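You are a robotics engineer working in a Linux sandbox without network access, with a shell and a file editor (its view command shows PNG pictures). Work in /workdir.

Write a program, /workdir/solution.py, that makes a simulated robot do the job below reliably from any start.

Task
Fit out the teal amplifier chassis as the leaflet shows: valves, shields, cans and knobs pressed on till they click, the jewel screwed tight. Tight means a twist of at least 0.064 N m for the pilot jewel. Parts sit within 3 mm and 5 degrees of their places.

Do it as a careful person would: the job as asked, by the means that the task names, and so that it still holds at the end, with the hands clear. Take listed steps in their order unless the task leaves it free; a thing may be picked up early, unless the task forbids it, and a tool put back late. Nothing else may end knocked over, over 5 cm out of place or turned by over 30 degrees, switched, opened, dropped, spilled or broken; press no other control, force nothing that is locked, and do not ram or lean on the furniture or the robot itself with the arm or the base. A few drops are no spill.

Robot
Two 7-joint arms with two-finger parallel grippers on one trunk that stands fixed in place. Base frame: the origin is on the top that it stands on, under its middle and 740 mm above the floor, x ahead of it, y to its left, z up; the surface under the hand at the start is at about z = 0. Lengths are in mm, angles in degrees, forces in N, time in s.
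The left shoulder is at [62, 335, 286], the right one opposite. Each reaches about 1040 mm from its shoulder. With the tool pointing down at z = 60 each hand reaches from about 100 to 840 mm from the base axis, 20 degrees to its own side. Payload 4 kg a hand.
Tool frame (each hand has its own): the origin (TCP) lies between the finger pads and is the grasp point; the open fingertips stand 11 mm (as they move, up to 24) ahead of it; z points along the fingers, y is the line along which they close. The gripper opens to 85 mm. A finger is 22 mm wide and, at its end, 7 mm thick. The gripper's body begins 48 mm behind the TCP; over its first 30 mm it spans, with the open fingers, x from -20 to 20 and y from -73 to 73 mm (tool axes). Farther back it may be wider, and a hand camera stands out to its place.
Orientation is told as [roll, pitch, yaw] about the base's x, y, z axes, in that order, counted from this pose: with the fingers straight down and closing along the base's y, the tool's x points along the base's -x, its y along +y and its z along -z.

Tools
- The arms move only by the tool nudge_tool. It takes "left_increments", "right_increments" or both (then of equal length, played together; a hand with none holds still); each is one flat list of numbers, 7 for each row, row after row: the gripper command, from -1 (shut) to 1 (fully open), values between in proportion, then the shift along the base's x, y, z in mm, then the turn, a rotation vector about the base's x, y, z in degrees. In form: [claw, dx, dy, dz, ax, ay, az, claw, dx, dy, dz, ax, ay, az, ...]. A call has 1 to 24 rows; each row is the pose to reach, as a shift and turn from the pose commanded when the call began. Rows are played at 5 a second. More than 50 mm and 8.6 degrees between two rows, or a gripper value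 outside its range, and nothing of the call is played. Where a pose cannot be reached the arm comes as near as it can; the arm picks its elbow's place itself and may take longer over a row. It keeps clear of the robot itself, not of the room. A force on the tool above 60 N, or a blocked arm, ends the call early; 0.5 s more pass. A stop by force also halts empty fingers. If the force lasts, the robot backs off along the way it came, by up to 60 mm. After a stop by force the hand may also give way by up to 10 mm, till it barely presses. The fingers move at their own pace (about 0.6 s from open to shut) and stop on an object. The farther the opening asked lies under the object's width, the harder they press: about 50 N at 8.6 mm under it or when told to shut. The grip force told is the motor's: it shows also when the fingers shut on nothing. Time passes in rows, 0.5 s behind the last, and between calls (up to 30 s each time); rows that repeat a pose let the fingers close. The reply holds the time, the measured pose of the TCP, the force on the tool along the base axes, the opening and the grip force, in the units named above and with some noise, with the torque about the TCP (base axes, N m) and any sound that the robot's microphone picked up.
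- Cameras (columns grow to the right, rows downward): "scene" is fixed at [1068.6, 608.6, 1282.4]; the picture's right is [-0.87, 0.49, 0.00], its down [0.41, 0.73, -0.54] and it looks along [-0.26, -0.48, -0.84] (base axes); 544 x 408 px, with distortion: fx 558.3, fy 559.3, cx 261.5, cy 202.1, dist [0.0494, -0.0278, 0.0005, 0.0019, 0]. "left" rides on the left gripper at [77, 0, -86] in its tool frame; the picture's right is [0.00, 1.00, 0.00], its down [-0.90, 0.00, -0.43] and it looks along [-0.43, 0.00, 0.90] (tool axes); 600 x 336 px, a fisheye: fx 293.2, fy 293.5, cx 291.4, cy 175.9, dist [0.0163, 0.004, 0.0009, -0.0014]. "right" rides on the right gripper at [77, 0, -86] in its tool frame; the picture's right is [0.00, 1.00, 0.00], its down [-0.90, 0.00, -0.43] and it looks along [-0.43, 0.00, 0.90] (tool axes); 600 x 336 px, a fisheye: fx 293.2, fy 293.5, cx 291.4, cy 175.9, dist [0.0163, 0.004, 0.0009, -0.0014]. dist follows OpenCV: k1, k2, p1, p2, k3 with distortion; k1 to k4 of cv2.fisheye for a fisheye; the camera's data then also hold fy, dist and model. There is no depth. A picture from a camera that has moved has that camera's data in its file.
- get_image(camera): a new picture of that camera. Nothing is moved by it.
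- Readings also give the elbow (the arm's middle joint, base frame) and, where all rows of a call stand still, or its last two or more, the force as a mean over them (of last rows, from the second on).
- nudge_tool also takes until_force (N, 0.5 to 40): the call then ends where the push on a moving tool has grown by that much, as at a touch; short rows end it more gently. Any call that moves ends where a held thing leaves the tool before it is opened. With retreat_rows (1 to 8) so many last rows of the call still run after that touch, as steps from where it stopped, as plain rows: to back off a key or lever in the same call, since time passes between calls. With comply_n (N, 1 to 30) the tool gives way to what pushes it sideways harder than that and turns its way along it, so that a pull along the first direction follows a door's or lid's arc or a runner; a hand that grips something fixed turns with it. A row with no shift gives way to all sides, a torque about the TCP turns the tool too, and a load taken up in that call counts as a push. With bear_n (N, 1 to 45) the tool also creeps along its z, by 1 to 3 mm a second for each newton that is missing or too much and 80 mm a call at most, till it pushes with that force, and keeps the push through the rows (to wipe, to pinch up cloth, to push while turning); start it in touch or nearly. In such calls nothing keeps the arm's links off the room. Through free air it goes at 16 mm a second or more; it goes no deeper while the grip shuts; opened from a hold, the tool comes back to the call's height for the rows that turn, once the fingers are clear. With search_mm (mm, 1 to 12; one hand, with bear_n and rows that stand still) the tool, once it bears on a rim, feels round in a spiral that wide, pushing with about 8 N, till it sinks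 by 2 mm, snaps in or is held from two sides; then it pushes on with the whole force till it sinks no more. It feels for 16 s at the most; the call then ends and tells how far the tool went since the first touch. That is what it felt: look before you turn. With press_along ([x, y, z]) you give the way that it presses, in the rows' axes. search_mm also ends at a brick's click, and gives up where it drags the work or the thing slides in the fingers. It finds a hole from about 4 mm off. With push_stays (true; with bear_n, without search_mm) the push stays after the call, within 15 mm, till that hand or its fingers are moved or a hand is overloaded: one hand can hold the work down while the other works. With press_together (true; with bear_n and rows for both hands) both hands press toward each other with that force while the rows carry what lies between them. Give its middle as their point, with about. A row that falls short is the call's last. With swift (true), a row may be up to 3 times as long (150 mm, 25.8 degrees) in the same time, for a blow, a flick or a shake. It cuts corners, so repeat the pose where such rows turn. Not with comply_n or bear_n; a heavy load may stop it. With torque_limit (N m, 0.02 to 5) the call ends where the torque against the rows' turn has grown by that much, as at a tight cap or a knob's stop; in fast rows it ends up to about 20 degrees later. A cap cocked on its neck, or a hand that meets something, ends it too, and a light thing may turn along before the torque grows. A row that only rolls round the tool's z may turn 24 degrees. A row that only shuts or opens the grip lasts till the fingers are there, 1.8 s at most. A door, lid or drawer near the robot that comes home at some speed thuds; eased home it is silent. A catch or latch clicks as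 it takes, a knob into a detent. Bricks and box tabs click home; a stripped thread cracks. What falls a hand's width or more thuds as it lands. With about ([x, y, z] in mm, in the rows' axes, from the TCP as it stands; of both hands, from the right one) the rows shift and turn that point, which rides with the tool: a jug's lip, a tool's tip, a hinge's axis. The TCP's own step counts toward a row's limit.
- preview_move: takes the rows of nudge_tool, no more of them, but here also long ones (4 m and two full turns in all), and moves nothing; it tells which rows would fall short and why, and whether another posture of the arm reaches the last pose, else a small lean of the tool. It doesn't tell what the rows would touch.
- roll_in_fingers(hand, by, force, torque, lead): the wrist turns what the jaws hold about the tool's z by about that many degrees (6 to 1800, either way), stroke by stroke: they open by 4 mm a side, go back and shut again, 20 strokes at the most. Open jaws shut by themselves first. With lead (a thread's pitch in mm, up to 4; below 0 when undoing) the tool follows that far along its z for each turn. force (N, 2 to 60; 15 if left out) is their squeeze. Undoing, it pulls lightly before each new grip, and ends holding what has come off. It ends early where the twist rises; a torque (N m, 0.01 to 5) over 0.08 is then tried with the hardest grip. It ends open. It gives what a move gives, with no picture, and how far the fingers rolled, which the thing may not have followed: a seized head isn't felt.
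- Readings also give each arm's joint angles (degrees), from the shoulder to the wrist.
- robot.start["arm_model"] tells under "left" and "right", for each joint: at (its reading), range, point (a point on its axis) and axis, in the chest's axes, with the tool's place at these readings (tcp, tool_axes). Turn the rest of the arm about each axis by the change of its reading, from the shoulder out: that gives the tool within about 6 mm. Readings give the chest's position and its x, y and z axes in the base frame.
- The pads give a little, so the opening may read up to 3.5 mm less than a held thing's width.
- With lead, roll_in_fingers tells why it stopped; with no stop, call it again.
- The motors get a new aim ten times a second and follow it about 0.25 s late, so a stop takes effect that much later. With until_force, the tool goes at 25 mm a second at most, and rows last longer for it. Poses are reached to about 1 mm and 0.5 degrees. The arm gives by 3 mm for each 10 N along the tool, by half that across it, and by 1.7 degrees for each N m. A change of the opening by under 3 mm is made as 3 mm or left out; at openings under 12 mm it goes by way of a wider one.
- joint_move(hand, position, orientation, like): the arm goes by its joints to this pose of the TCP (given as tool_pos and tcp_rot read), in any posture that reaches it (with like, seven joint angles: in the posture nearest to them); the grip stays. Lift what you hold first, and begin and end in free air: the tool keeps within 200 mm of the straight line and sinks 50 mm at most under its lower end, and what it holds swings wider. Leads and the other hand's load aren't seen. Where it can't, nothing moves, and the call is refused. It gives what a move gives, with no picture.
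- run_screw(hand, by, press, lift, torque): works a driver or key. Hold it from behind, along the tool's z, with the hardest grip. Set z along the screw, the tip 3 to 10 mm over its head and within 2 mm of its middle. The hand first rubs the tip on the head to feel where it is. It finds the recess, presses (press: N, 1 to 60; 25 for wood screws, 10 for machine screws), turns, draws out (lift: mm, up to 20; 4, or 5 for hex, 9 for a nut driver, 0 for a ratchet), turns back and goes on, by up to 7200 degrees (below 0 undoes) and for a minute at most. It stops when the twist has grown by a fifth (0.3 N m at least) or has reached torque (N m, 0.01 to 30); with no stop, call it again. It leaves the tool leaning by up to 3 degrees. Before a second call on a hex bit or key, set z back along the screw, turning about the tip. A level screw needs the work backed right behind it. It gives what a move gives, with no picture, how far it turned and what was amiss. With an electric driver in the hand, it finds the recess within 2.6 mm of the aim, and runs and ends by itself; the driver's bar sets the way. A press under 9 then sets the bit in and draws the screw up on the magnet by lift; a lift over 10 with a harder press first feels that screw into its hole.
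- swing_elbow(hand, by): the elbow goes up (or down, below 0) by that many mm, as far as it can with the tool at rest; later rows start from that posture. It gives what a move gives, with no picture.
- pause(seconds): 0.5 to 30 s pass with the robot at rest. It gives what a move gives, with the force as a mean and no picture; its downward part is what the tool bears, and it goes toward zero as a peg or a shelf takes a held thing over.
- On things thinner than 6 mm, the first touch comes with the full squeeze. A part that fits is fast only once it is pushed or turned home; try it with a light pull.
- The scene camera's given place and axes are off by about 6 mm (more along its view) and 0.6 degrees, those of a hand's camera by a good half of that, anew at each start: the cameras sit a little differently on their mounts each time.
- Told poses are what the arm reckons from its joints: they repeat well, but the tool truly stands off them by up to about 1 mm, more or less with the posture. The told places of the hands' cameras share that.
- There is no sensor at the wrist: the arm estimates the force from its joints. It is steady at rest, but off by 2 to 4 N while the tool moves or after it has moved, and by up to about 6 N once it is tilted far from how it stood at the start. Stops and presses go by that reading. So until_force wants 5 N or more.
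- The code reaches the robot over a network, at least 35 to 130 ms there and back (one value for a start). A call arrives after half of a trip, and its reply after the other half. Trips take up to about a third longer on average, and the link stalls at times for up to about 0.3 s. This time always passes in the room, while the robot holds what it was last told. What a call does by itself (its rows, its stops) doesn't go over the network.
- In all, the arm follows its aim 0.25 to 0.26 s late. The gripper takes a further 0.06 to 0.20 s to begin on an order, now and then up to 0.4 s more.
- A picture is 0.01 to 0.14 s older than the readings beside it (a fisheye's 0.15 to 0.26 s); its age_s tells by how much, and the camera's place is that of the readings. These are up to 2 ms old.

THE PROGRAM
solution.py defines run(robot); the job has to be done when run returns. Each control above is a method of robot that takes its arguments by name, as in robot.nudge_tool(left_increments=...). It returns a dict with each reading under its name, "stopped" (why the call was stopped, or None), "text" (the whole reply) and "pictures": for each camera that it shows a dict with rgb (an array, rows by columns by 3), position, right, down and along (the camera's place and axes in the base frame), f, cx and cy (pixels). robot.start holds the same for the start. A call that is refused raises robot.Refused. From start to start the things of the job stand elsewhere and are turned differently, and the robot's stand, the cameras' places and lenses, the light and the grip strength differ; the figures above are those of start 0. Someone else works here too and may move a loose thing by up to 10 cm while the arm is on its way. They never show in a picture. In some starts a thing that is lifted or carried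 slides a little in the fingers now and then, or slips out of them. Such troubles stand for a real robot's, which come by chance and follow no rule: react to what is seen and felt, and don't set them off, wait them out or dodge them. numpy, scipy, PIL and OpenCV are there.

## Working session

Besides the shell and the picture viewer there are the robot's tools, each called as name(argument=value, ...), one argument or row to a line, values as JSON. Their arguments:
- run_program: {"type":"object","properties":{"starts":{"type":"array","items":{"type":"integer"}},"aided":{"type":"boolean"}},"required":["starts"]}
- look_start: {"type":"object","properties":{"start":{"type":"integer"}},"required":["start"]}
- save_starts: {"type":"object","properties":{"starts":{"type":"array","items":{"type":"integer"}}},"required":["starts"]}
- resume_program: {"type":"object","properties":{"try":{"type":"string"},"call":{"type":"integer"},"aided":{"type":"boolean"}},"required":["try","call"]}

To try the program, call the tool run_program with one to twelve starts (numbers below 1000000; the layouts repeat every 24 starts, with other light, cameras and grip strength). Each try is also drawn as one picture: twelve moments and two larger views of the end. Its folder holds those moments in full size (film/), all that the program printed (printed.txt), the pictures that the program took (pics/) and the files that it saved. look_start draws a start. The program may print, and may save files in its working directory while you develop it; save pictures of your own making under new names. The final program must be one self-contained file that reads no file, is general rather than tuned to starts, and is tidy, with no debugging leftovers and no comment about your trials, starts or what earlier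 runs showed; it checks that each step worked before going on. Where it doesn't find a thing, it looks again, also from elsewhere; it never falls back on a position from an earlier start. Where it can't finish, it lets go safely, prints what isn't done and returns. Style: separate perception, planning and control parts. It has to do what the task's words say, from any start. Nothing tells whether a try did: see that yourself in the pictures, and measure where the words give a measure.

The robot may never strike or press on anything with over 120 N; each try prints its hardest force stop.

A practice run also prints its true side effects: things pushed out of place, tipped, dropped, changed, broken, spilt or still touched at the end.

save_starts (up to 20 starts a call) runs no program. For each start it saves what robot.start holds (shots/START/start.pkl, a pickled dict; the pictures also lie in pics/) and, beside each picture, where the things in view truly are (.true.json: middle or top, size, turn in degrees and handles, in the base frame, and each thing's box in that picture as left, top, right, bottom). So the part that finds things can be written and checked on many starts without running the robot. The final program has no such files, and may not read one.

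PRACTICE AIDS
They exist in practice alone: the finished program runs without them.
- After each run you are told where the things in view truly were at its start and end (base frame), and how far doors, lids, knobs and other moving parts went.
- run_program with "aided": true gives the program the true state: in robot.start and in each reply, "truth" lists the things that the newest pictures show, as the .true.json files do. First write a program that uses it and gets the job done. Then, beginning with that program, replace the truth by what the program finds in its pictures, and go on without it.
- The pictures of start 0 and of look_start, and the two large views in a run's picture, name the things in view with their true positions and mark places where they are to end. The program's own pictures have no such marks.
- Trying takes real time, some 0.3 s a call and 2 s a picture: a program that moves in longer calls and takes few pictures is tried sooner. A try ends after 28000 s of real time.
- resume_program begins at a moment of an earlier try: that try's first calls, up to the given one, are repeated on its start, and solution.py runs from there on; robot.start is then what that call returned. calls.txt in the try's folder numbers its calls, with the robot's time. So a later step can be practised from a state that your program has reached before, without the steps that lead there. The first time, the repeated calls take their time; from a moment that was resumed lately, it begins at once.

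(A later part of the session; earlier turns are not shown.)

```bash
cd /workdir && cat src/c_kinematics.py src/d1_routes.py src/d2_grasps.py src/d3_planner.py
```

```text
# ======================================================================================
# Planning
# ======================================================================================

SHOULDERS = {"left": np.array([61.0, 333.0, 286.0]), "right": np.array([61.0, -333.0, 286.0])}
UPPER_ARM, FOREARM, WRIST_TO_TCP = 421.0, 314.3, 309.5
LONGEST_REACH = 728.0


class Posture:
    """The elbow-up posture of an arm for one tool pose or many."""

    def __init__(self, side, poses):
        z = poses[..., :3, 2]
        self.wrist = poses[..., :3, 3] - WRIST_TO_TCP * z
        span = self.wrist - SHOULDERS[side]
        self.reach = np.linalg.norm(span, axis=-1)
        along = np.minimum((UPPER_ARM ** 2 - FOREARM ** 2 + self.reach ** 2) / (2 * self.reach), UPPER_ARM)
        level = unit(np.cross(UP, span))
        self.elbow = (SHOULDERS[side] + along[..., None] * unit(span)
                      + np.sqrt(UPPER_ARM ** 2 - along ** 2)[..., None] * np.cross(unit(span), level))
        forearm = unit(self.wrist - self.elbow)
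        hinge = unit(np.cross(forearm, z))
        back = -poses[..., :3, 1]
        self.stoop = np.degrees(np.arcsin(dot(self.elbow - SHOULDERS[side], np.cross(level, UP)) / UPPER_ARM))
        self.across = -np.sign(SHOULDERS[side][1]) * poses[..., 1, 3]
        self.bend = angle_between(forearm, z)
        self.swing = np.degrees(np.arctan2(dot(np.cross(level, hinge), forearm), dot(level, hinge)))
        self.twist = np.degrees(np.arctan2(dot(np.cross(hinge, back), z), dot(hinge, back)))

    @property
    def ease(self):
        """Distance from the nearest limit, in degrees or thirds of a centimetre; below 0 is out of reach."""
        return np.min([(LONGEST_REACH - self.reach) / 3, (self.reach - 300) / 3, (330 - self.across) / 3, self.stoop - 14,
                       113 - self.bend, self.bend - 18, 125 - abs(self.swing), 168 - abs(self.twist)], axis=0)


def hand_spheres(opening, held=None):
    """Spheres (x, y, z, radius) in the tool frame that fill the fingers, the rest of the hand and what it holds."""
    tip, half = tip_ahead(opening), opening / 2
    finger = [(x, half + y, tip - 0.5, 0.5) for x in (-10.5, 0, 10.5) for y in (0.5, 6.5)]
    finger += [(x, half + 3.5, tip - back, 3.5) for x in (-7.5, 0, 7.5) for back in (4, 11, 18, 26, 34)]
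    finger += [(x, half + 9.5, tip - back, 3.5) for x in (-6, 6) for back in (11, 20, 30)]
    finger += [(x, half + 7, tip - 45, 7) for x in (-10, 10)] + [(x, half + 19, tip - 48, 7) for x in (-6, 6)]
    knuckle, rocker = np.array([half + 19, tip - 48]), np.array([50 + opening / 7.5, -66 - opening / 4])
    finger += [(0, *(knuckle + share * (rocker - knuckle)), 8) for share in (0.25, 0.5, 0.75, 1)]
    finger += [(x, (half + 7) * (1 - share) + 13 * share, (tip - 45) * (1 - share) - 80 * share, 7)
               for x in (-12, 12) for share in (0.25, 0.5)]
    rest = [(0, y, -69, 21) for y in (-20, 0, 20)] + [(0, y, -92, 21) for y in (-26, 26)]
    rest += [(0, 0, -z, 40) for z in (128, 160, 195)] + [(0, 0, -z, 47) for z in (235, 275, 310)]
    rest += [(-46, y, -z, 13) for y in (-9, 9) for z in (95, 116)] + [(52, 0, -118, 13)]
    rest += [(x, y, -z, 14) for y in (-6, 6) for x, z in ((73, 102), (84, 96), (80, 114), (91, 108))]
    rest += [(66, y, -157, 19) for y in (-30, 0, 30)]
    spheres = finger + [(x, -y, z, r) for x, y, z, r in finger] + [(x, y, z, r + 4) for x, y, z, r in rest]
    if held:
        radius, length = held.kind.radius, held.kind.length
        spheres += [(*centre, radius) for centre in held.at(np.linspace(0.6 * radius, length - 0.6 * radius, 7))]
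    return np.array(spheres)


def arm_gap(side, poses, spheres, obstacles, enough=15.0):
    """For each tool pose, the least distance of the hand's spheres and of the forearm from the obstacles."""
    posture = Posture(side, poses)
    forearm = posture.wrist[..., None, :] + np.arange(0.2, 0.9, 0.2)[:, None] * (posture.elbow - posture.wrist)[..., None, :]
    return np.minimum(obstacles.gap(poses, spheres, enough), obstacles.distances(forearm, 62, enough).min(axis=-1))


def split_turn(rotation):
    """A tool's orientation as a lean from straight down (a rotation vector) after a turn about the vertical."""
    z = rotation[:, 2]
    lean = unit(np.cross(-UP, z)) * angle_between(-UP, z)
    level = Rotation.from_rotvec(-lean, degrees=True).as_matrix() @ rotation @ TOOL_DOWN
    return lean, heading_of(level[:, 0])


def glide(start, goal, step=12.0, extra_turns=0):
    """Poses from start (left out) to goal in a straight line, with so many whole extra turns about the vertical."""
    (lean_a, yaw_a), (lean_b, yaw_b) = split_turn(start[:3, :3]), split_turn(goal[:3, :3])
    yaw = wrap(yaw_b - yaw_a) + 360 * extra_turns
    shift = goal[:3, 3] - start[:3, 3]
    count = int(np.ceil(max(np.linalg.norm(shift) / step, np.hypot(yaw, 1.15 * np.linalg.norm(lean_b - lean_a)) / 2.4, 1)))
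    share = np.arange(1, count + 1) / count
    leans = Rotation.from_rotvec(lean_a + share[:, None] * (lean_b - lean_a), degrees=True).as_matrix()
    return pose_of(start[:3, 3] + share[:, None] * shift, leans @ turn(UP, yaw_a + share * yaw) @ TOOL_DOWN)


def within_reach(side, poses, reach=LONGEST_REACH):
    """The poses, drawn level toward the shoulder till the wrist is within some reach of it."""
    span = Posture(side, poses).wrist - SHOULDERS[side]
    level = span * (1 - UP)
    excess = np.linalg.norm(level, axis=-1) - np.sqrt(np.maximum(reach ** 2 - span[..., 2] ** 2, 0))
    return shifted(poses, -unit(level) * np.maximum(excess, 0)[..., None])


def twists_along(side, poses, twist):
    """The last joint's angle along a path that begins with it at `twist`."""
    return twist + np.cumsum(wrap(np.diff(Posture(side, poses).twist, prepend=twist)))


def legs_through(side, corners, twist):
    """Glides from corner to corner that turn the way round that the last joint allows, and that joint's angles."""
    legs, twists = [], [twist]
    for start, goal in itertools.pairwise(corners):
        turns = round(twists_along(side, glide(start, goal), twists[-1])[-1] / 360)
        legs.append(within_reach(side, glide(start, goal, extra_turns=turns)))
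        twists.extend(twists_along(side, legs[-1], twists[-1]))
    return legs, np.array(twists)


def plan_route(side, start, goal, twist, spheres, obstacles):
    """Legs of a free way from start to goal, as low as may be: up, across and down. None if there is none.

    Where the straight way across strains the arm, the route passes a point halfway with the tool upright.
    """
    ends = np.array([start, goal])
    needed = arm_gap(side, ends, spheres, obstacles) - 0.5
    enough_ease, routes = min(Posture(side, ends).ease.min(), 0) - 2, []
    for detour, rise in itertools.product((False, True), (0, 25, 50, 80, 120, 170, 230, 300)):
        corners = list(shifted(ends, UP * np.maximum(ends[:, 2, 3].min() + rise - ends[:, 2, 3], 0)[:, None]))
        if detour:
            across = np.concatenate(legs_through(side, corners, twist)[0])
            middle = across[len(across) // 2]
            corners.insert(1, within_reach(side, pose_of(middle[:3, 3], turn(UP, split_turn(middle[:3, :3])[1]) @ TOOL_DOWN), 640))
        legs, twists = legs_through(side, [start, *corners, goal], twist)
        path = np.concatenate(legs)
        away = np.linalg.norm(path[:, None, :3, 3] - ends[:, :3, 3], axis=-1)
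        if np.all(arm_gap(side, path, spheres, obstacles) >= np.minimum((needed + np.maximum(away - 40, 0) / 8).min(axis=1), 12)):
            routes.append((min(Posture(side, path).ease.min(), 172 - abs(twists[1:]).max()), legs))
            if routes[-1][0] > enough_ease:
                break
    return max(routes, key=lambda route: route[0])[1] if routes else None


def camera_aimed(target, direction, distance, yaw):
    """The tool pose whose camera sees the target from a direction, at the middle of the picture's free part."""
    rotation = turn(UP, yaw) @ TOOL_DOWN
    sight = rotation @ CAMERA_IN_TOOL[:3, :3] @ unit([0, -0.12, 1])
    lean = unit(np.cross(sight, -direction)) * angle_between(sight, -direction)[..., None]
    rotation = Rotation.from_rotvec(lean, degrees=True).as_matrix() @ rotation
    return pose_of(target + np.asarray(distance)[..., None] * direction - rotation @ CAMERA_IN_TOOL[:3, 3], rotation)


def plan_look(side, start, target, wanted, distance, spheres, obstacles, used=()):
    """A tool pose near `start` that shows the target from about the wanted direction, and not from a used one.

    Returns the pose, the direction and the camera's distance, or None.
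    """
    azimuth, slant, yaw, stretch = np.array(list(itertools.product(range(0, 360, 20), (8, 22, 36, 48), range(0, 360, 30), (1, 1.25)))).T
    directions = turn(UP, azimuth) @ turn([0, 1, 0], slant) @ UP
    poses = camera_aimed(target, directions, distance * stretch, yaw)
    turning = np.linalg.norm(turn_vector(poses[:, :3, :3] @ start[:3, :3].T), axis=1)
    cost = angle_between(directions, wanted) + turning / 10 + 60 * (stretch - 1) + angle_between(poses[:, :3, 2], -UP) / 8
    for direction in used:
        cost += 3 * np.maximum(32 - angle_between(directions, direction), 0)
    order = np.argsort(cost)
    order = order[Posture(side, poses[order]).ease > 5]
    for batch in np.array_split(order, 8):
        ends = np.linspace(0.15, 0.9, 12)[:, None] * distance * directions[batch, None]
        free = (arm_gap(side, poses[batch], spheres, obstacles) > 13) & (obstacles.distances(target + ends, 0).min(axis=1) > -8)
        if free.any():
            best = batch[np.argmax(free)]
            return poses[best], directions[best], distance * stretch[best]
    return None


ROLLS = pose_of(np.zeros(3), turn(UP, np.arange(0, 360, 15)))
HOVER = 45.0
SLIM_MARGIN, WIDE_MARGIN = 6.0, 16.0


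@functools.cache
def grips_of(kind):
    """Tool poses in a part's frame that hold it across its axis, and how firm and balanced each hold is."""
    lean, height, past = np.array(list(itertools.product(range(-165, 181, 15), np.linspace(*kind.hold, 7), (-1, 2, 5, 10)))).T
    rotations, tip = turn([0, 1, 0], lean) @ TOOL_DOWN, tip_ahead(kind.width)
    grips = pose_of(UP * (height - kind.length / 2)[:, None] - rotations[:, :, 2] * (tip - past)[:, None], rotations)
    heights = np.arange(*kind.hold) + 0.5 - kind.length / 2
    line = apply(np.linalg.inv(grips), heights[:, None] * UP)
    touched = (abs(line[..., 0]) < PAD_HALF_WIDTH - 1) & (line[..., 2] < tip - 1) & (line[..., 2] > tip - PAD_LENGTH)
    length = touched.sum(axis=1)
    offset = abs(touched @ heights) / np.maximum(length, 1)
    room = Obstacles(bodies=[Body(kind, np.zeros(3))]).gap(grips, hand_spheres(2 * kind.radius + SLIM_MARGIN))
    usable = (length >= 7) & (room > 1.5)
    return grips[usable], (4 * np.minimum(length / min(20, len(heights) - 4), 1) - offset / 12)[usable]


def slim_opening(kind):
    return 2 * kind.radius + SLIM_MARGIN


def widest_opening(kind, pose, obstacles):
    """The widest useful opening for which the hand is about as clear as it can be."""
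    openings = 2 * kind.radius + np.linspace(WIDE_MARGIN + 6, SLIM_MARGIN, 7)
    gaps = np.array([obstacles.gap(pose, hand_spheres(opening), 4) for opening in openings])
    return openings[np.argmax(gaps > gaps.max() - 0.8)]


class Holds:
    """How well each arm can hold a body in its place with each of some grips, and the tool poses for that."""

    def __init__(self, body, grips, obstacles, hover=HOVER, sides=tuple(SHOULDERS), least_gap=1.2):
        self.body, self.merit, self.poses = body, {}, {}
        poses = body.frame @ ROLLS[:, None] @ grips
        lean, slant = angle_between(poses[..., :3, 2], -UP), abs(poses[..., 2, 1])
        ease = {side: np.minimum(Posture(side, poses).ease, Posture(side, shifted(poses, UP * hover)).ease) for side in sides}
        left = (lean < 68) & (slant < 0.72) & (np.max(list(ease.values()), axis=0) > 0)
        slim, gaps = hand_spheres(slim_opening(body.kind)), np.zeros((2,) + lean.shape)
        left[left] = obstacles.gap(poses[left], slim[slim[:, 3] < 1], 2) > least_gap
        gaps[0, left] = obstacles.gap(poses[left], slim, 4)
        left &= gaps[0] > least_gap
        wide = hand_spheres(2 * body.kind.radius + WIDE_MARGIN)
        gaps[1, left] = obstacles.gap(poses[left], wide[wide[:, 3] < 4], 4)
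        for side in sides:
            able = left & (ease[side] > 0)
            able[able] = arm_gap(side, poses[able], wide[-1:], obstacles, 2) > least_gap
            merit = gaps[0] / 2.5 + np.maximum(gaps[1], 0) / 4 + np.minimum(ease[side], 15) / 8 - (lean / 45) ** 2 - 5 * slant
            merit[~able] = -np.inf
            self.merit[side], self.poses[side] = merit.max(axis=0), poses[merit.argmax(axis=0), np.arange(len(grips))]

    def link(self, other, bonus=0):
        """The best way to carry the body from this place to the other's: (merit, side, grip's number)."""
        totals = {side: merit + other.merit[side] + bonus for side, merit in self.merit.items()}
        return max((total.max(), side, int(total.argmax())) for side, total in totals.items())


def tool_for(held, goal, tool):
    """The tool pose, turned as little as may be from the present one, that brings a held body to a goal."""
    axis = tool[:3, :3] @ held.axis
    rotation = turn(np.cross(axis, goal.axis), angle_between(axis, goal.axis)) @ tool[:3, :3]
    return pose_of(goal.centre - rotation @ held.centre, rotation)


def plan_press(part, obstacles):
    """The arm and the tool pose whose fingertips rest on a standing part's top, or None."""
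    leans = np.arange(-40, 41, 8)
    rotations = turn([0, 1, 0], leans) @ TOOL_DOWN
    edges = np.column_stack([-np.sign(leans) * PAD_HALF_WIDTH, 0 * leans, np.full(len(leans), tip_ahead(press_opening(part.kind)))])
    holds = Holds(part, pose_of(UP * part.kind.length / 2 - np.einsum("nij,nj->ni", rotations, edges), rotations), obstacles)
    merit, side, grip = holds.link(holds)
    return (side, holds.poses[side][grip]) if merit > -np.inf else None


def press_opening(kind):
    return 0.6 * kind.width


def plan_strokes(part, obstacles):
    """How to screw a standing part: the arm, the tool pose at the start of each stroke and the stroke's angle, or None.

    A leaning tool rolls about another axis than the part's, so its strokes are short.
    """
    spheres, options = hand_spheres(part.kind.width + 12), []
    for lean, stroke in itertools.product(range(-21, 22, 3), (90, 60, 40, 24, 12)):
        if stroke * lean ** 2 < 5500:
            rotation = turn([0, 1, 0], lean) @ TOOL_DOWN
            grip = pose_of(part.at(2.5 + abs(lean) / 6) - part.centre - rotation[:, 2] * tip_ahead(part.kind.width), rotation)
            poses = part.frame @ ROLLS[:, None] @ grip @ pose_of(np.zeros(3), turn(UP, np.linspace(-stroke / 2, stroke / 2, 7)))
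            gaps = obstacles.gap(poses, spheres[spheres[:, 3] > 4], 8).min(axis=1)
            for side in SHOULDERS:
                ease = np.minimum(Posture(side, poses).ease, Posture(side, shifted(poses, UP * 20)).ease).min(axis=1)
                merits = np.where((gaps > 2) & (ease > 0), gaps + np.minimum(ease, 10) / 3 + stroke / 15 - abs(lean), -np.inf)
                options.append((merits.max(), side, poses[merits.argmax(), 0], stroke))
    best = max(options, key=lambda option: option[0])
    return best[1:] if best[0] > -np.inf else None


class MouthSearch:
    """The dabs of a part on its mount, each a level offset from the aim and a height, and where to dab next.

    The first dab goes a little aside, to feel how high the rim is.
    """

    OFFSETS = np.array(list(itertools.product(np.arange(-5, 5.1, 0.25), repeat=2)))

    def __init__(self, place, sideways):
        self.drop = 0.45 * (place.rim - 3)
        self.aside = unit(sideways[:2]) * (1.8 if place.kind is SHIELD else 3.0)
        self.dabs = []

    @property
    def rim(self):
        return max((height for _, height in self.dabs[-4:]), default=-np.inf)

    def is_deep(self, height):
        return height < self.rim - self.drop

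    def next_offset(self):
        if not self.dabs:
            return self.aside
        chance = (1 + np.sum(self.OFFSETS ** 2, axis=1) / 2) ** -2.5
        for offset, height in self.dabs:
            near = np.exp(-np.sum((self.OFFSETS - offset) ** 2, axis=1) / 0.8 ** 2)
            chance *= 1 + 1000 * near if self.is_deep(height) else 1 - 0.92 * near
        return self.OFFSETS[np.argmax(chance)]


@dataclass
class Move:
    """One arm takes a part by a grasp and carries it to a goal: its seat on the chassis, or a stop on the board."""
    merit: float
    side: str
    part: Body
    grasp: np.ndarray
    goal: Body
    final: bool


def hover_for(place):
    """How high over its seat a part is clear of what it goes on."""
    return 66.0 if place.kind is SHIELD else 22.0


class Planner:
    """Chooses the next move. A part that cannot go straight to its seat is first stood up, or laid down another way."""

    GOOD_MERIT = 9.0
    COST_OF_STOP = 3.0

    def __init__(self, bench):
        self.bench = bench
        self.chance = np.random.default_rng(0)

    def free_spots(self, part, near, room, count):
        """Well spaced points on the board with some room round them: the roomy ones and those near a point first."""
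        grid = apply(self.bench.board, [(x, y, BOARD_TOP) for x in range(-135, 136, 15) for y in range(-345, 346, 15)])
        free = self.bench.obstacles(part, floor=False).distances(grid + 6 * UP, 0, room + 35)
        cost = np.where(free > room, np.linalg.norm(grid - near, axis=1) / 8 - free, np.inf)
        spots = []
        while len(spots) < count and np.isfinite(cost.min()):
            spots.append(grid[np.argmin(cost)])
            cost[np.linalg.norm(grid - spots[-1], axis=1) < 60] = np.inf
        return spots

    def upright_stops(self, part, near):
        return [standing(part.kind, spot) for spot in self.free_spots(part, near, part.kind.radius + 12, 8)]

    def lying_stops(self, part, near):
        """Places to lay a part, with its foot toward each of some headings."""
        spots = self.free_spots(part, near, part.kind.length / 2 + 10, 5)
        return [lying(part.kind, spot, heading) for spot in spots for heading in (180, 120, 240, 60, 300, 0)]

    def stops_for(self, part):
        """Places to put a held part out of the way: upright, lying, or else as it hangs."""
        middle = self.bench.board[:3, 3] + (part.centre - self.bench.board[:3, 3]) * [0, 1, 0]
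        lift = abs(part.axis[2]) * part.kind.length / 2 + np.hypot(*part.axis[:2]) * part.kind.radius
        hanging = [Body(part.kind, spot + UP * lift, part.axis) for spot in self.free_spots(part, middle, part.kind.length / 2 + 10, 5)]
        return self.upright_stops(part, middle) + self.lying_stops(part, middle) + hanging

    def move_for(self, part, place, doubt=0.0):
        """The first move of the best chain that brings a part to a place, or None. Doubt varies the choice of grip."""
        obstacles, seat = self.bench.obstacles(part), self.bench.seat(place)
        grips, firmness = grips_of(part.kind)
        firmness = firmness + doubt * self.chance.standard_normal(len(grips))
        here = Holds(part, grips, obstacles)
        if max(merit.max() for merit in here.merit.values()) == -np.inf:
            return None

        def chain(start, target, outlook, cost):
            """A chain is as good as its worst move, less a cost for each stop."""
            merit, side, grip = start.link(target, firmness)
            return Move(min(merit, outlook) + merit / 50 - cost, side, part, start.poses[side][grip], target.body, cost == 0)

        targets = [(Holds(seat, grips, obstacles, hover_for(place) + 10), np.inf, 0)]
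        best, near = chain(here, *targets[0]), (part.centre + seat.centre) / 2
        best.merit -= 0 if part.rests_flat else 2 * self.COST_OF_STOP
        for tier, stops in enumerate((self.upright_stops, self.lying_stops), 1):
            if best.merit > self.GOOD_MERIT - (tier - 1) * 2 * self.COST_OF_STOP:
                break
            onward = list(targets)
            for stop in stops(part, near):
                there = Holds(stop, grips, obstacles)
                outlook = max(chain(there, *target).merit for target in onward)
                if outlook > -np.inf:
                    targets.append((there, outlook, self.COST_OF_STOP + (tier - 1)))
                    best = max(best, chain(here, *targets[-1]), key=lambda move: move.merit)
                    if best.merit > self.GOOD_MERIT - tier * self.COST_OF_STOP + 1:
                        break
        return best if best.merit > -np.inf else None
```

```bash
cd /workdir && cat src/e_control.py dev/wrap.py dev/aid.py dev/lg.py dev/pv.py dev/lib.py dev/label.py dev/mkdata.py dev/calib.py
```

```text
# ======================================================================================
# Control
# ======================================================================================

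class Setback(Exception):
    """A step that did not go as planned."""


class Arm:
    """One arm with its gripper and its camera.

    `held` is the part in its fingers, in the tool's frame. `aim` is the commanded pose while the tool
    presses on something; otherwise moves are reckoned from the measured pose.
    """

    TOUCH = 8.0
    GIVE = 0.3

    def __init__(self, robot, side):
        self.robot, self.side, self.reply = robot, side, robot.start
        self.camera = Camera()
        self.opening, self.held, self.aim = FULL_OPENING, None, None
        self.unloaded, self.sounds = np.zeros(3), ""

    def reading(self, name):
        return self.reply[f"{self.side}_{name}"]

    @property
    def pose(self):
        rotation = Rotation.from_euler("xyz", self.reading("tcp_rot"), degrees=True).as_matrix() @ TOOL_DOWN
        return pose_of(self.reading("tool_pos"), rotation)

    @property
    def twist(self):
        """The last joint's angle, counted about the tool's z."""
        model = self.robot.start["arm_model"][self.side]
        sense = np.sign(np.dot(model["axis"][6], model["tool_axes"][2]))
        return sense * self.reading("joint angles")[6]

    @property
    def spheres(self):
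        return hand_spheres(max(self.reading("width"), self.opening), self.held)

    def is_at(self, goal, distance=2.0, angle=1.5):
        offset = np.linalg.inv(goal) @ self.pose
        return np.linalg.norm(offset[:3, 3]) < distance and np.linalg.norm(turn_vector(offset[:3, :3])) < angle

    def view(self, distance):
        picture = self.robot.get_image(camera=self.side)["pictures"][self.side]
        return View(picture, self.camera, self.reading("width"), distance)

    def play(self, poses, **options):
        """Play poses as rows. False if the robot stopped before their end."""
        for first in range(0, len(poses), 24):
            chunk, here = np.asarray(poses[first:first + 24]), self.pose if self.aim is None else self.aim
            rows = np.column_stack([np.full(len(chunk), 2 * self.opening / FULL_OPENING - 1), chunk[:, :3, 3] - here[:3, 3],
                                    turn_vector(chunk[:, :3, :3] @ here[:3, :3].T)])
            self.reply = self.robot.nudge_tool(**{f"{self.side}_increments": rows.ravel().tolist()}, **options)
            self.sounds += "".join(line for line in self.reply["text"].splitlines() if line.startswith("heard"))
            self.aim = None
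            if self.reply["stopped"] or not self.is_at(chunk[-1], 10, 1.3) and first + 24 < len(poses):
                return False
        return True

    def follow(self, legs):
        """Go along the legs of a route, with a short rest at each corner: briskly, but slower when coming down low."""
        poses = []
        for leg in legs:
            sinking = (np.diff(leg[:, 2, 3], prepend=leg[0, 2, 3]) < -5) & (leg[:, 2, 3] < 210)
            poses += [*leg[sinking | (np.arange(len(leg))[::-1] % 3 == 0)], leg[-1]]
        return self.play(poses)

    def raise_elbow(self):
        """Routes are planned for the elbow at its highest, from which it drifts as the tool moves."""
        sag = Posture(self.side, self.pose).elbow[2] - self.reading("elbow")[2]
        if sag > 15:
            with contextlib.suppress(self.robot.Refused):
                self.reply = self.robot.swing_elbow(hand=self.side, by=float(sag))

    def rise(self, height):
        return self.follow([within_reach(self.side, glide(self.pose, shifted(self.pose, UP * height), 6))])

    def feel_to(self, goal, step=4.0, force=TOUCH):
        """Go straight to a pose but stop at a touch. Returns how far short of it the tool is."""
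        self.play(glide(self.pose, goal, step), until_force=force)
        return np.linalg.norm(self.pose[:3, 3] - goal[:3, 3])

    def set_opening(self, opening):
        self.opening = float(min(opening, FULL_OPENING))
        self.play([self.pose] * 2)

    def holds(self, kind):
        return kind.width - 6 < self.reading("width") < 2 * kind.radius + 3

    def push(self, force, floor):
        """Push down, giving way to the sides, till something snaps in, the force is reached or the TCP is down at a height."""
        if self.aim is None:
            self.unloaded = np.array(self.reading("force"))
        for _ in range(30):
            load = self.reading("force") - self.unloaded
            if "snap" in self.sounds or load[2] > force - 2 or self.pose[2, 3] < floor:
                break
            sideways = unit(load * (1 - UP)) * max(np.hypot(*load[:2]) - 2.5, 0)
            step = self.GIVE * (0.8 * sideways - np.clip(force - load[2], 5, 13) * UP)
            aim = shifted(self.pose if self.aim is None else self.aim, step)
            if not self.play([shifted(aim, -step / 2), aim, aim]):
                break
            self.aim = aim

    def roll(self, angle, torque):
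        """Screw what stands between the fingers. Returns the angle turned and whether the twist has risen to the torque."""
        self.reply = self.robot.roll_in_fingers(hand=self.side, by=float(angle), force=15, torque=torque, lead=1)
        self.opening, why = self.reading("width"), self.reply["stopped"]
        if why and "torque asked" not in why:
            raise Setback(f"the screwing stopped: {why}")
        return self.reply["fingers rolled"], bool(why)
# ---- dev recorder ----
import pickle,traceback,inspect,time as _time
_run=run;LOG=[];PICS=[];CTX={}
def _r(v,n=1): return np.round(np.asarray(v,float),n).tolist()
def _stack(): return '>'.join(f.function for f in inspect.stack(0)[::-1] if f.function in Job.__dict__ and f.function not in('work','advance'))
class Rec:
    def __init__(s,robot): s.r=robot;s.start=robot.start;s.Refused=robot.Refused;s.n=0;s.last=robot.start
    def __getattr__(s,name):
        def f(**k):
            r=getattr(s.r,name)(**k);s.n+=1;side=k.get('camera') or k.get('hand') or ('left' if 'left_increments' in k else 'right')
            e=dict(n=s.n,name=name,side=side,stack=_stack(),k=k,r={a:b for a,b in r.items() if a!='pictures'})
            job=CTX['job'];arm=job.arms[side]
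            if name=='get_image':
                p=dict(r['pictures'][side]);p['jpg']=cv2.imencode('.jpg',p.pop('rgb')[...,::-1],[cv2.IMWRITE_JPEG_QUALITY,97,cv2.IMWRITE_JPEG_SAMPLING_FACTOR,cv2.IMWRITE_JPEG_SAMPLING_FACTOR_444])[1]
                b=lambda q:(q.kind.name,q.centre,q.axis,q.sureness,q.evidence)
                e.update(pic=p,tool=arm.pose,width=arm.reading('width'),mount=arm.camera.mount,held=b(arm.held) if arm.held else None,loose=[b(q) for q in job.bench.loose],chassis=job.bench.chassis,board=job.bench.board,scenery=job.bench.scenery,fitted=[(q.kind.name,q.xy) for q in job.bench.fitted])
            else: s.last=r
            LOG.append(e);return r
        return f
TRACE=open('trace.txt','w');_print=print;BRIEF=[]
def say(*a): _print(f"[{CTX['rec'].n} t{CTX['rec'].last['time']:.0f}]",*a,file=TRACE,flush=True)
def print(*a): say(*a);BRIEF.append(f"[{CTX['rec'].n}] "+' '.join(map(str,a)))
def _truth(kind,centre):
    for e in LOG[::-1][:1]:
        c=[t for t in e['r'].get('truth',[]) if t['name']==kind.name]
        if c: return min(c,key=lambda t:np.linalg.norm(t['centre']-centre))
def _wrap(cls,name,before=None,after=None):
    g=getattr(cls,name)
    def f(self,*a,**k):
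        st=before(self,*a,**k) if before else None
        r=g(self,*a,**k)
        if after: after(self,r,st,*a,**k)
        return r
    setattr(cls,name,f)
def _err(b):
    t=_truth(b.kind,b.centre)
    return f"err {_r(b.centre-t['centre'])} tilt {b.tilt:.0f}/{t['tilt']}" if t else ''
def _pick(s,m):
    g=np.linalg.inv(m.part.frame)@m.grasp
    say('PICK',m.side,m.part.kind.name,_r(m.part.centre,0),_err(m.part),f"sure {m.part.sureness:.1f} lean {angle_between(m.grasp[:3,2],-UP):.0f} grip {angle_between(g[:3,2],-UP):.0f} merit {m.merit:.1f} ->",'SEAT' if m.final else ('UP' if m.goal.tilt<1 else 'LIE',_r(m.goal.centre,0)))
_wrap(Job,'pick',_pick)
_fh=find_held
def find_held(old,view,tool):
    h=_fh(old,view,tool)
    say('  held',_err(old.moved(tool)),'| seen',*(('foot moved',_r(h.at(0)-old.at(0)),f"{angle_between(h.axis,old.axis):.0f} ev {h.evidence}") if h else ()));return h
def _foot(arm): return _r(apply(np.linalg.inv(CTX['job'].bench.chassis),[arm.held.moved(arm.pose).at(0)])[0]) if arm.held else None
def _push(s,r,st,f,floor):
    F=s.reading('force')-s.unloaded
    CTX.setdefault('td',[]).append(f"{_foot(s) or _r(s.pose[2,3])}@{F[2]:.0f}/{np.hypot(*F[:2]):.0f}{'S' if 'snap' in s.sounds else ''}".replace(' ',''))
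def _flush(*a,**k):
    if CTX.get('td'): t=CTX.pop('td');say('  pushes',len(t),*(t if len(t)<9 else t[:3]+['..']+t[-4:]))
    if CTX.get('ro'): t=CTX.pop('ro');say('  rolls',len(t),sum(a for a,b in t),[(a,i) for i,(a,b) in enumerate(t) if b])
_wrap(Arm,'push',None,_push)
_wrap(Arm,'rise',_flush)
_wrap(Arm,'roll',None,lambda s,r,st,*a,**k:CTX.setdefault('ro',[]).append(r))
_wrap(Job,'recover',lambda s:say('  RECOVER',[(a.side,a.reply['stopped'],a.sounds) for a in s.arms.values() if a.reply['stopped'] or a.sounds]))
_wrap(Job,'survey',None,lambda s,r,st:say('  survey',s.counted,len(s.bench.fitted)))
_wrap(Bench,'refit_chassis',lambda s,v:s.chassis,lambda s,r,st,v:say('  refit',r,_r(apply(np.linalg.inv(st)@s.chassis,[(*CTX['place'].xy,0)])[0][:2]-CTX['place'].xy),_r(heading_of(s.chassis[:3,0]))))
_wrap(Job,'advance',lambda s,p:CTX.update(place=p))
_wrap(Job,'get_to_know_bench',None,lambda s,r,st:say('chassis',_r(s.bench.chassis[:2,3]),_r(heading_of(s.bench.chassis[:3,0])),len(s.bench.scenery),sorted(b.kind.name.split()[0][:3] for b in s.bench.loose)))
_wrap(Job,'__init__',None,lambda s,r,st,*a:CTX.update(job=s))
def run(robot):
    CTX['rec']=Rec(robot);t=_time.process_time()
    try: _run(CTX['rec'])
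    except BaseException: print(traceback.format_exc())
    print('cpu',round(_time.process_time()-t),'calls',len(LOG),'pics',sum('pic' in e for e in LOG))
    _print('\n'.join(BRIEF)[-900:])
    pickle.dump(dict(log=LOG,start={k:v for k,v in robot.start.items() if k!='pictures'}),open('log.pkl','wb'))
# ---- dev: truth corrects the perceived parts ----
_upd=Bench.update
def _update(s,views):
    old=list(s.loose);found=_upd(s,views);T={}
    for e in LOG[-3*len(views)-8:]:
        if 'pic' in e: T.update({(t['name'],*t['centre']):t for t in e['r'].get('truth',[])[1:]})
    T={k:t for k,t in T.items() if any((t['name'],*t['centre'])==(u['name'],*u['centre']) for e in [e for e in LOG if 'pic' in e][-len(views):] for u in e['r'].get('truth',[])[1:])}
    for t in T.values():
        kind=[k for k in KINDS if k.name==t['name']][0];c=np.array(t['centre'])
        if any(np.linalg.norm(s.seat(p).centre-c)<8 for p in s.fitted): continue
        near=[b for b in s.loose if np.linalg.norm(b.centre-c)<14];same=[b for b in near+old if b.kind is kind and np.linalg.norm(b.centre-c)<25]
        good=[b for b in near if b in found and b.kind is kind and np.linalg.norm(b.centre-c)<3 and abs(b.tilt-t['tilt'])<4]
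        if good: b=good[0]
        else:
            A=[np.array([np.cos(h)*np.sin(k),np.sin(h)*np.sin(k),np.cos(k)]) for k in[np.radians(t['tilt'])] for h in (np.radians([t['yaw']+90,t['yaw']-90]) if abs(t['tilt']-90)<5 or not same else [np.radians(heading_of(same[0].axis))])]
            b=Body(kind,c,max(A,key=lambda a:a@same[0].axis) if same else A[0],1.,50);found.append(b)
            s.loose=[q for q in s.loose if q not in near]+[b]
        if kind is SHIELD:
            k0=[a for n,p,a,_ in _SCENE if n==kind.name and np.linalg.norm(p-c)<5] or [q.axis for q in old if q.kind is kind and np.linalg.norm(q.centre-c)<25]
            if k0 and k0[0]@b.axis<0: b.axis=-b.axis
    return found
Bench.update=_update
import os
_SCENE=pickle.load(open('/workdir/tmp/scenes.pkl','rb'))[int(os.getcwd().split('start')[-1])%24]
"""lg.py run a b [text]: calls a..b of a recorded run"""
from lib import *
def tool(r,s): return pose_of(r[s+'_tool_pos'],Rotation.from_euler('xyz',r[s+'_tcp_rot'],degrees=True).as_matrix()@TOOL_DOWN)
def readlog(r):
    r=glob.glob(f'/workdir/runs/{r}*')[0] if not os.path.isdir(r) else r
    return pickle.load(open(r+'/log.pkl','rb'))
def rgb_of(e): return cv2.imdecode(e['pic']['jpg'],cv2.IMREAD_COLOR_RGB)
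if __name__=='__main__':
    D=readlog(sys.argv[1]);a,b=int(sys.argv[2]),int(sys.argv[3]);last=D['start'];R=lambda v,n=0:np.round(v,n).astype(float if n else int).tolist()
    for e in D['log']:
        r=e['r'];s=e['side']
        if a<=e['n']<=b:
            if 'pic' in e: print(e['n'],s[0],'PIC',e['stack'])
            else:
                k=dict(e['k']);x=''
                if s+'_increments' in k:
                    rows=np.reshape(k.pop(s+'_increments'),(-1,7));T=tool(last,s);G=pose_of(T[:3,3]+rows[-1,1:4],Rotation.from_rotvec(rows[-1,4:],degrees=True).as_matrix()@T[:3,:3]);N=tool(r,s);P=Posture(s,G)
                    x=f"rows {len(rows)} miss {R(N[:3,3]-G[:3,3],1)} {np.linalg.norm(turn_vector(N[:3,:3]@G[:3,:3].T)):.1f} model {R([P.reach,P.swing,P.bend,P.twist])}"
                print(e['n'],s[0],e['stack'].split('>')[-1],f"t{r['time']:.0f}",R(r[s+'_tool_pos'],1),R(r[s+'_tcp_rot']),x,'J',R(r[s+'_joint angles']),'F',R(r[s+'_force']),'w',r[s+'_width'],k or '',(r['stopped'] or '')[:150])
                if len(sys.argv)>4: print('   ',[l for l in r['text'].splitlines() if not l.startswith(('left_','right_','chest','time'))])
        if 'pic' not in e: last=r
"""pv.py run n n n ...: montage of recorded pictures with the net's outlines"""
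from lg import *
from label import PAL
def view_of(e,dist):
    return View(dict(e['pic'],rgb=rgb_of(e)),Camera(e['mount']),e['width'],dist)
def dist_of(e):
    s=e['stack'];return 135 if 'check_held' in s else 180 if s.endswith('pick') else 385 if 'survey' in s else 195
if __name__=='__main__':
    D=readlog(sys.argv[1]);ims=[]
    for n in sys.argv[2:]:
        raw=n.endswith('r');e=[e for e in D['log'] if 'pic' in e and e['n']<=int(n.rstrip('r'))][-1];im=rgb_of(e).copy()
        if not raw:
            v=view_of(e,dist_of(e));c=cv2.resize(v.chance,(600,336)).argmax(-1).astype('u1');ed=(c!=cv2.erode(c,np.ones((3,3))))&(c>0);im[ed]=PAL[c[ed]]
        cv2.putText(im,f"{e['n']} {e['stack']}",(3,12),0,.45,(255,255,0),1);ims.append(im)
    mont(ims,2)
import glob,sys,pickle,os,time
for _f in sorted(glob.glob('/workdir/src/*.py')): exec(compile(open(_f).read(),_f,'exec'))
def mont(ims,c,out='/workdir/tmp/a.png'):
    h=max(i.shape[0] for i in ims);w=max(i.shape[1] for i in ims)
    M=np.zeros(((len(ims)+c-1)//c*h,c*w,3),np.uint8)
    for k,i in enumerate(ims): M[k//c*h:k//c*h+i.shape[0],k%c*w:k%c*w+i.shape[1]]=i
    cv2.imwrite(out,M[...,::-1])
def told(p):
    return pose_of(p['position'],Rotation.from_matrix(np.column_stack([p['right'],p['down'],p['along']])).as_matrix())
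def to_cam(T,P): return (np.asarray(P,float)-T[:3,3])@T[:3,:3]
LENS=Fisheye(dict(f=293.2,fy=293.5,cx=291.4,cy=175.9,dist=np.array([0.0163,0.004,0.0009,-0.0014])))
def proj(T,P): return LENS.project(to_cam(T,P))
def num(r): return int(r.rstrip('/').split('start')[1])
BYNAME={k.name:k for k in KINDS}
def hd(a,t=90): return np.array([np.cos(np.radians(a))*np.sin(np.radians(t)),np.sin(np.radians(a))*np.sin(np.radians(t)),np.cos(np.radians(t))])
"""renders id maps for pictures from a scene of Bodies"""
from lib import *
RAYS=LENS.rays(np.stack(np.meshgrid(np.arange(600.),np.arange(336.)),-1))
LEAF,CLOTH=len(KINDS)+1,len(KINDS)+2
CLOTHP=pickle.load(open('/workdir/tmp/cloth.pkl','rb'))
SOCKET_WALL={BIG_SOCKET:Kind('w',(((0,16.5),(11.9,16.5)),)),SMALL_SOCKET:Kind('w',(((0,11.2),(7.9,11.2)),))}
def cast(body,d):
    """depth of rays d from the origin on a body given in the camera frame"""
    a=body.axis;o=-body.at(0);oh=o@a;dh=d@a;op=o-oh*a;dp=d-dh[:,None]*a
    A0=dot(dp,dp);B0=dp@op;C0=op@op;best=np.full(len(d),np.inf)
    with np.errstate(all='ignore'):
        for piece in body.kind.pieces:
            for h,r in(piece[0],piece[-1]):
                t=(h-oh)/dh;ok=(t>0)&(A0*t*t+2*B0*t+C0<r*r);best=np.where(ok&(t<best),t,best)
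            for (h0,r0),(h1,r1) in zip(piece,piece[1:]):
                k=(r1-r0)/(h1-h0);R=r0+k*(oh-h0);A=A0-(k*dh)**2;B=B0-R*k*dh;C=C0-R*R;s=np.sqrt(B*B-A*C)
                for t in((-B-s)/A,(-B+s)/A):
                    h=oh+t*dh;ok=(t>0)&(h>=h0)&(h<=h1);best=np.where(ok&(t<best),t,best)
    return best
def cast_box(pose,half,d):
    o=-pose[:3,3]@pose[:3,:3];e=(d@pose[:3,:3]).astype('f4')
    with np.errstate(all='ignore'):
        a=(np.float32(-np.array(half)-o))/e;b=np.float32(np.array(half)-o)/e
    lo=np.minimum(a,b).max(-1);hi=np.maximum(a,b).min(-1);return np.where((lo<hi)&(lo>0),lo,np.inf)
def fixed_bodies(chassis,mat):
    B=[m.moved(chassis) for m in MOUNTS.values()]
    for x in(-115,-40):
        for y in(-335,-260,260,335): B.append(standing(BIG_RING if y<0 or (x,y)==(-115,260) else SMALL_RING,[mat[0]+x,mat[1]+y,12]))
    for x,ys in((481,(474,446,409,381)),(821,(480,452)),(820,(-432,-460))):
        B+=[Body(LEAD_PLUG,np.array([x-39.5+mat[0]-640,y+mat[1]-10,7.3]),np.array([1.,0,0])) for y in ys]
    return B
def local_frame(d):
    return Rotation.from_rotvec(unit(np.cross(UP,d))*np.arccos(d[2])).as_matrix()
def render(T,rgb,bodies,chassis,mat,leaf,fingers,unsure=()):
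    inv=np.linalg.inv(T);ids=np.zeros((336,600),'u1');depth=np.full((336,600),np.inf)
    for m,h in list(CHASSIS_BOXES[:1])+[(m,(h[0],11,h[2])) for m,h in CHASSIS_BOXES[1:]]+[((m[0],m[1],m[2]-1),(h[0]-5,21,h[2]-5)) for m,h in CHASSIS_BOXES[1:]]:
        depth=np.minimum(depth,cast_box(inv@chassis@pose_of(m,np.eye(3)),h,RAYS))
    depth=np.minimum(depth,cast_box(inv@pose_of([*mat,5.5],np.eye(3)),(158,379,6),RAYS))
    table=[[0]*8,[LEAF]+[0]*7,[CLOTH]+[0]*7]
    L=inv@pose_of([leaf[0],leaf[1],0],turn(UP,leaf[2])@turn([0,1,0],-28))@pose_of([0,0,148.5],np.eye(3))
    t=cast_box(L,(.5,211,148.5),RAYS);m=t<depth;depth[m]=t[m];ids[m]=1
    q=to_cam(T,CLOTHP+[mat[0]-640,mat[1]-10,0]);q=q[unit(q)[:,2]>.2]
    if len(q)>50:
        hull=np.zeros((336,600),'u1');cv2.fillConvexPoly(hull,cv2.convexHull(LENS.project(q).astype('i4')),1)
        dc=np.linalg.norm(q,axis=1).min()+30;k=int(293*22/dc)*2+1;K=cv2.getStructuringElement(2,(k,k))
        f=cv2.blur(rgb,(3,3)).astype('f4')+4;o=cv2.morphologyEx(((f[...,0]>1.7*f[...,1])&(f[...,0]>2.1*f[...,2])).astype('u1'),cv2.MORPH_CLOSE,np.ones((5,5)))
        big=cv2.dilate(hull,K)>0;m=big&((cv2.erode(hull,K)>0)|(o>0))&(dc<depth)
        ids[big&(ids==0)&((f.mean(-1)<45)|(cv2.dilate(m.astype('u1'),np.ones((5,5)))>0)|(hull>0))]=255;ids[m]=2;depth[m&(hull>0)]=dc+40
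    walls=[Body(SOCKET_WALL[b.kind],b.centre-UP*(SOCKET_WALL[b.kind].length/2+.1)) for b in bodies if b.kind in SOCKET_WALL]
    for b0 in walls+list(bodies):
        b=b0.moved(inv);dist=np.linalg.norm(b.centre);d=b.centre/dist;R=np.hypot(b.kind.length/2,b.kind.radius)
        if d[2]<.1 or dist<R: continue
        c=LENS.project(b.centre);w=np.arcsin(R/dist)*293*1.35+2
        x0,x1,y0,y1=int(max(c[0]-w,0)),int(min(c[0]+w+1,600)),int(max(c[1]-w,0)),int(min(c[1]+w+1,336))
        if x0>=x1 or y0>=y1: continue
        t=cast(b,RAYS[y0:y1,x0:x1].reshape(-1,3)).reshape(y1-y0,x1-x0);m=t<depth[y0:y1,x0:x1]
        if not m.any(): continue
        depth[y0:y1,x0:x1][m]=t[m]
        if b.kind.name=='w': ids[y0:y1,x0:x1][m]=0;continue
        if b0 in unsure: continue
        ids[y0:y1,x0:x1][m]=len(table);table.append([KINDS.index(b.kind)+1,*c,*(b.axis@local_frame(d)),dist,m.sum()])
    for b in unsure:
        q=to_cam(T,b.centre)
        if unit(q)[2]>.1: cv2.circle(ids,tuple(LENS.project(q).astype(int).tolist()),int(293*(np.hypot(b.kind.length/2,b.kind.radius)+5)/np.linalg.norm(q)),255,-1)
    ids[fingers]=255
    return ids,np.array(table,'f4')
PAL=np.array([[0,0,0],[255,0,0],[255,0,255],[0,255,255],[255,255,255],[0,80,255],[255,255,0],[255,120,120],[0,255,0],[150,255,0],[255,160,0],[200,0,255],[0,200,120],[120,120,255],[255,0,120],[120,200,255],[255,200,200]],'u1')
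def show(rgb,ids,table,s=1):
    im=cv2.resize(rgb,None,fx=s,fy=s,interpolation=cv2.INTER_CUBIC);I=cv2.resize(ids,None,fx=s,fy=s,interpolation=cv2.INTER_NEAREST_EXACT)
    e=(I!=cv2.erode(I,np.ones((3,3))))&(I>0);cls=np.zeros(256,int);cls[:len(table)]=table[:,0]
    im[e]=np.where((I[e]==255)[:,None],128,PAL[cls[I[e]]]);return im
"""labelled pictures of collection runs -> data/<run>.pkl"""
from label import *
shift=pickle.load(open('/workdir/tmp/matshift.pkl','rb'));leaf=pickle.load(open('/workdir/tmp/leaflet.pkl','rb'))
def pack(rgb,ids,table):
    return (cv2.imencode('.jpg',rgb[...,::-1],[cv2.IMWRITE_JPEG_QUALITY,97,cv2.IMWRITE_JPEG_SAMPLING_FACTOR,cv2.IMWRITE_JPEG_SAMPLING_FACTOR_444])[1],cv2.imencode('.png',ids)[1],table)
def unpack(s): return cv2.imdecode(s[0],1)[...,::-1],cv2.imdecode(s[1],0),s[2]
if __name__=='__main__':
    S=pickle.load(open('/workdir/tmp/scenes.pkl','rb'));os.makedirs('/workdir/data',exist_ok=True)
    for r in sys.argv[1:]:
        n=num(r)%24;sh=pickle.load(open(r+'/shots.pkl','rb'));c=pickle.load(open(r+'/cal.pkl','rb'));mat=np.add((640,10),shift[n])
        B=[Body(BYNAME[k],np.array(p,float),a) for k,p,a,_ in S[n]];un=[b for b,s in zip(B,S[n]) if not s[3]];B+=fixed_bodies(c['chassis'],mat);out=[]
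        for i,s in enumerate(sh):
            M=c['mount'][s['side']];T=c['poses'][i] if 'poses' in c else told(s)@M
            out.append(pack(s['rgb'],*render(T,s['rgb'],B,c['chassis'],mat,leaf[n],finger_mask(LENS,M,s['width'],(336,600)),un)))
        pickle.dump(out,open(f'/workdir/data/{os.path.basename(r)}.pkl','wb'))
"""camera mounts + chassis pose of a collection run from the socket rings -> run/cal.pkl"""
from lib import *
from scipy.ndimage import map_coordinates,gaussian_filter
S=np.array([[*xy,*((69,16.6,10) if m.kind is BIG_SOCKET else (65,11.3,6.45))] for xy,m in MOUNTS.items() if m.kind in(BIG_SOCKET,SMALL_SOCKET)],float)
th=np.linspace(0,2*np.pi,32,endpoint=False);U=np.stack([np.cos(th),np.sin(th),0*th],-1)
def free(uv): return (uv[...,0]>25)&(uv[...,0]<575)&(uv[...,1]>20)&(uv[...,1]<190)
def calib(shots,S=S,fitS=False):
    ch=shots[0]['truth'][0];c0=np.array([*ch['centre'][:2],ch['yaw']])
    T0=[told(s) for s in shots];G=[gaussian_filter(s['rgb'][...,0].astype(float),.5) for s in shots]
    def state(x):
        M={'left':small_pose(x[:6]),'right':small_pose(x[6:12])}
        return [t@M[s['side']] for t,s in zip(T0,shots)],pose_of([c0[0]+x[12],c0[1]+x[13],0],turn(UP,c0[2]+x[14]))
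    prior=lambda x:np.r_[x[:3]/8,x[3:6]/.8,x[6:9]/8,x[9:12]/.8,x[12:15]*1.]
    x=np.zeros(15);T,C=state(x);obs=[]
    sh=np.stack(np.meshgrid(np.arange(-16,17),np.arange(-16,17)),-1).reshape(-1,2)
    for i in range(len(shots)):
        for j,s in enumerate(S):
            c=apply(C,[s[:3]])[0];v=T[i][:3,3]-c
            if not free(proj(T[i],c)) or unit(v)[2]<.6 or np.linalg.norm(v)>330: continue
            def m(r):
                q=proj(T[i],c+U*r)[None]+sh[:,None];return map_coordinates(G[i],[q[...,1],q[...,0]],order=1)
            sc=np.minimum(m((s[3]+s[4])/2)-m(s[3]+2.5),m((s[3]+s[4])/2)-m(s[4]-2.5)).mean(1)
            if sc.max()>45: obs.append((i,j,proj(T[i],c)+sh[sc.argmax()]))
    def res(x):
        T,C=state(x);return np.r_[np.concatenate([proj(T[i],apply(C,[S[j,:3]])[0])-q for i,j,q in obs]),prior(x)]
    r=least_squares(res,x,loss='cauchy',f_scale=1.5);x=r.x
    good=[(i,j) for k,(i,j,q) in enumerate(obs) if np.hypot(*r.fun[2*k:2*k+2])<4]
    for rng in (3,2,1.5):
        T,C=state(x);ob=[]
        for i,j in good:
            s=S[j];c=apply(C,[s[:3]])[0]
            for k,sg in((3,-1),(4,1)):
                a=proj(T[i],c+U*s[k]);n=unit(proj(T[i],c+U*(s[k]+.1))-a);t=np.arange(-rng,rng+.01,.1);q=a[:,None]+n[:,None]*t[None,:,None]
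                x0,y0=np.maximum(q.min((0,1)).astype(int)-5,0);x1,y1=q.max((0,1)).astype(int)+6
                g=np.gradient(map_coordinates(G[i][y0:y1,x0:x1],[q[...,1]-y0,q[...,0]-x0],order=3),axis=1)*sg
                m=g.argmax(1);ok=(g.max(1)>1.5)&(m>0)&(m<len(t)-1)&(a[:,1]>2)
                ob.append(np.column_stack([np.tile([i,j,k],(ok.sum(),1)),U[ok],q[np.arange(len(m)),m][ok],n[ok]]))
        ob=np.vstack(ob);I,J,K=ob[:,:3].T.astype(int)
        def res(x):
            T,C=state(x);T=np.array(T)[I];P=apply(C,S[:,:3])[J]+ob[:,3:6]*(S[J,K]+x[15+(shots_right[I]*2+K-3)])[:,None]
            q=np.einsum('ni,nij->nj',P-T[:,:3,3],T[:,:3,:3])
            return np.r_[dot(LENS.project(q)-ob[:,6:8],ob[:,8:10]),prior(x)]
        shots_right=np.array([s['side']=='right' for s in shots]).astype(int)
        r=least_squares(res,np.r_[x,np.zeros(19-len(x))],loss='soft_l1',f_scale=.4);x=r.x
    T,C=state(x)
    return dict(mount={'left':small_pose(x[:6]),'right':small_pose(x[6:12])},chassis=C,x=x,med=np.median(abs(r.fun)),n=[sum(shots[i]['side']==s for i,j in good) for s in('left','right')],ob=ob,res=r.fun[:len(ob)])
if __name__=='__main__':
    np.set_printoptions(suppress=True,linewidth=200,precision=1)
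    for r in sorted(sys.argv[1:],key=num):
        c=calib(pickle.load(open(r+'/shots.pkl','rb')));pickle.dump(c,open(r+'/cal.pkl','wb'))
        print(num(r),c['n'],round(c['med'],2),c['x'],flush=True)
```

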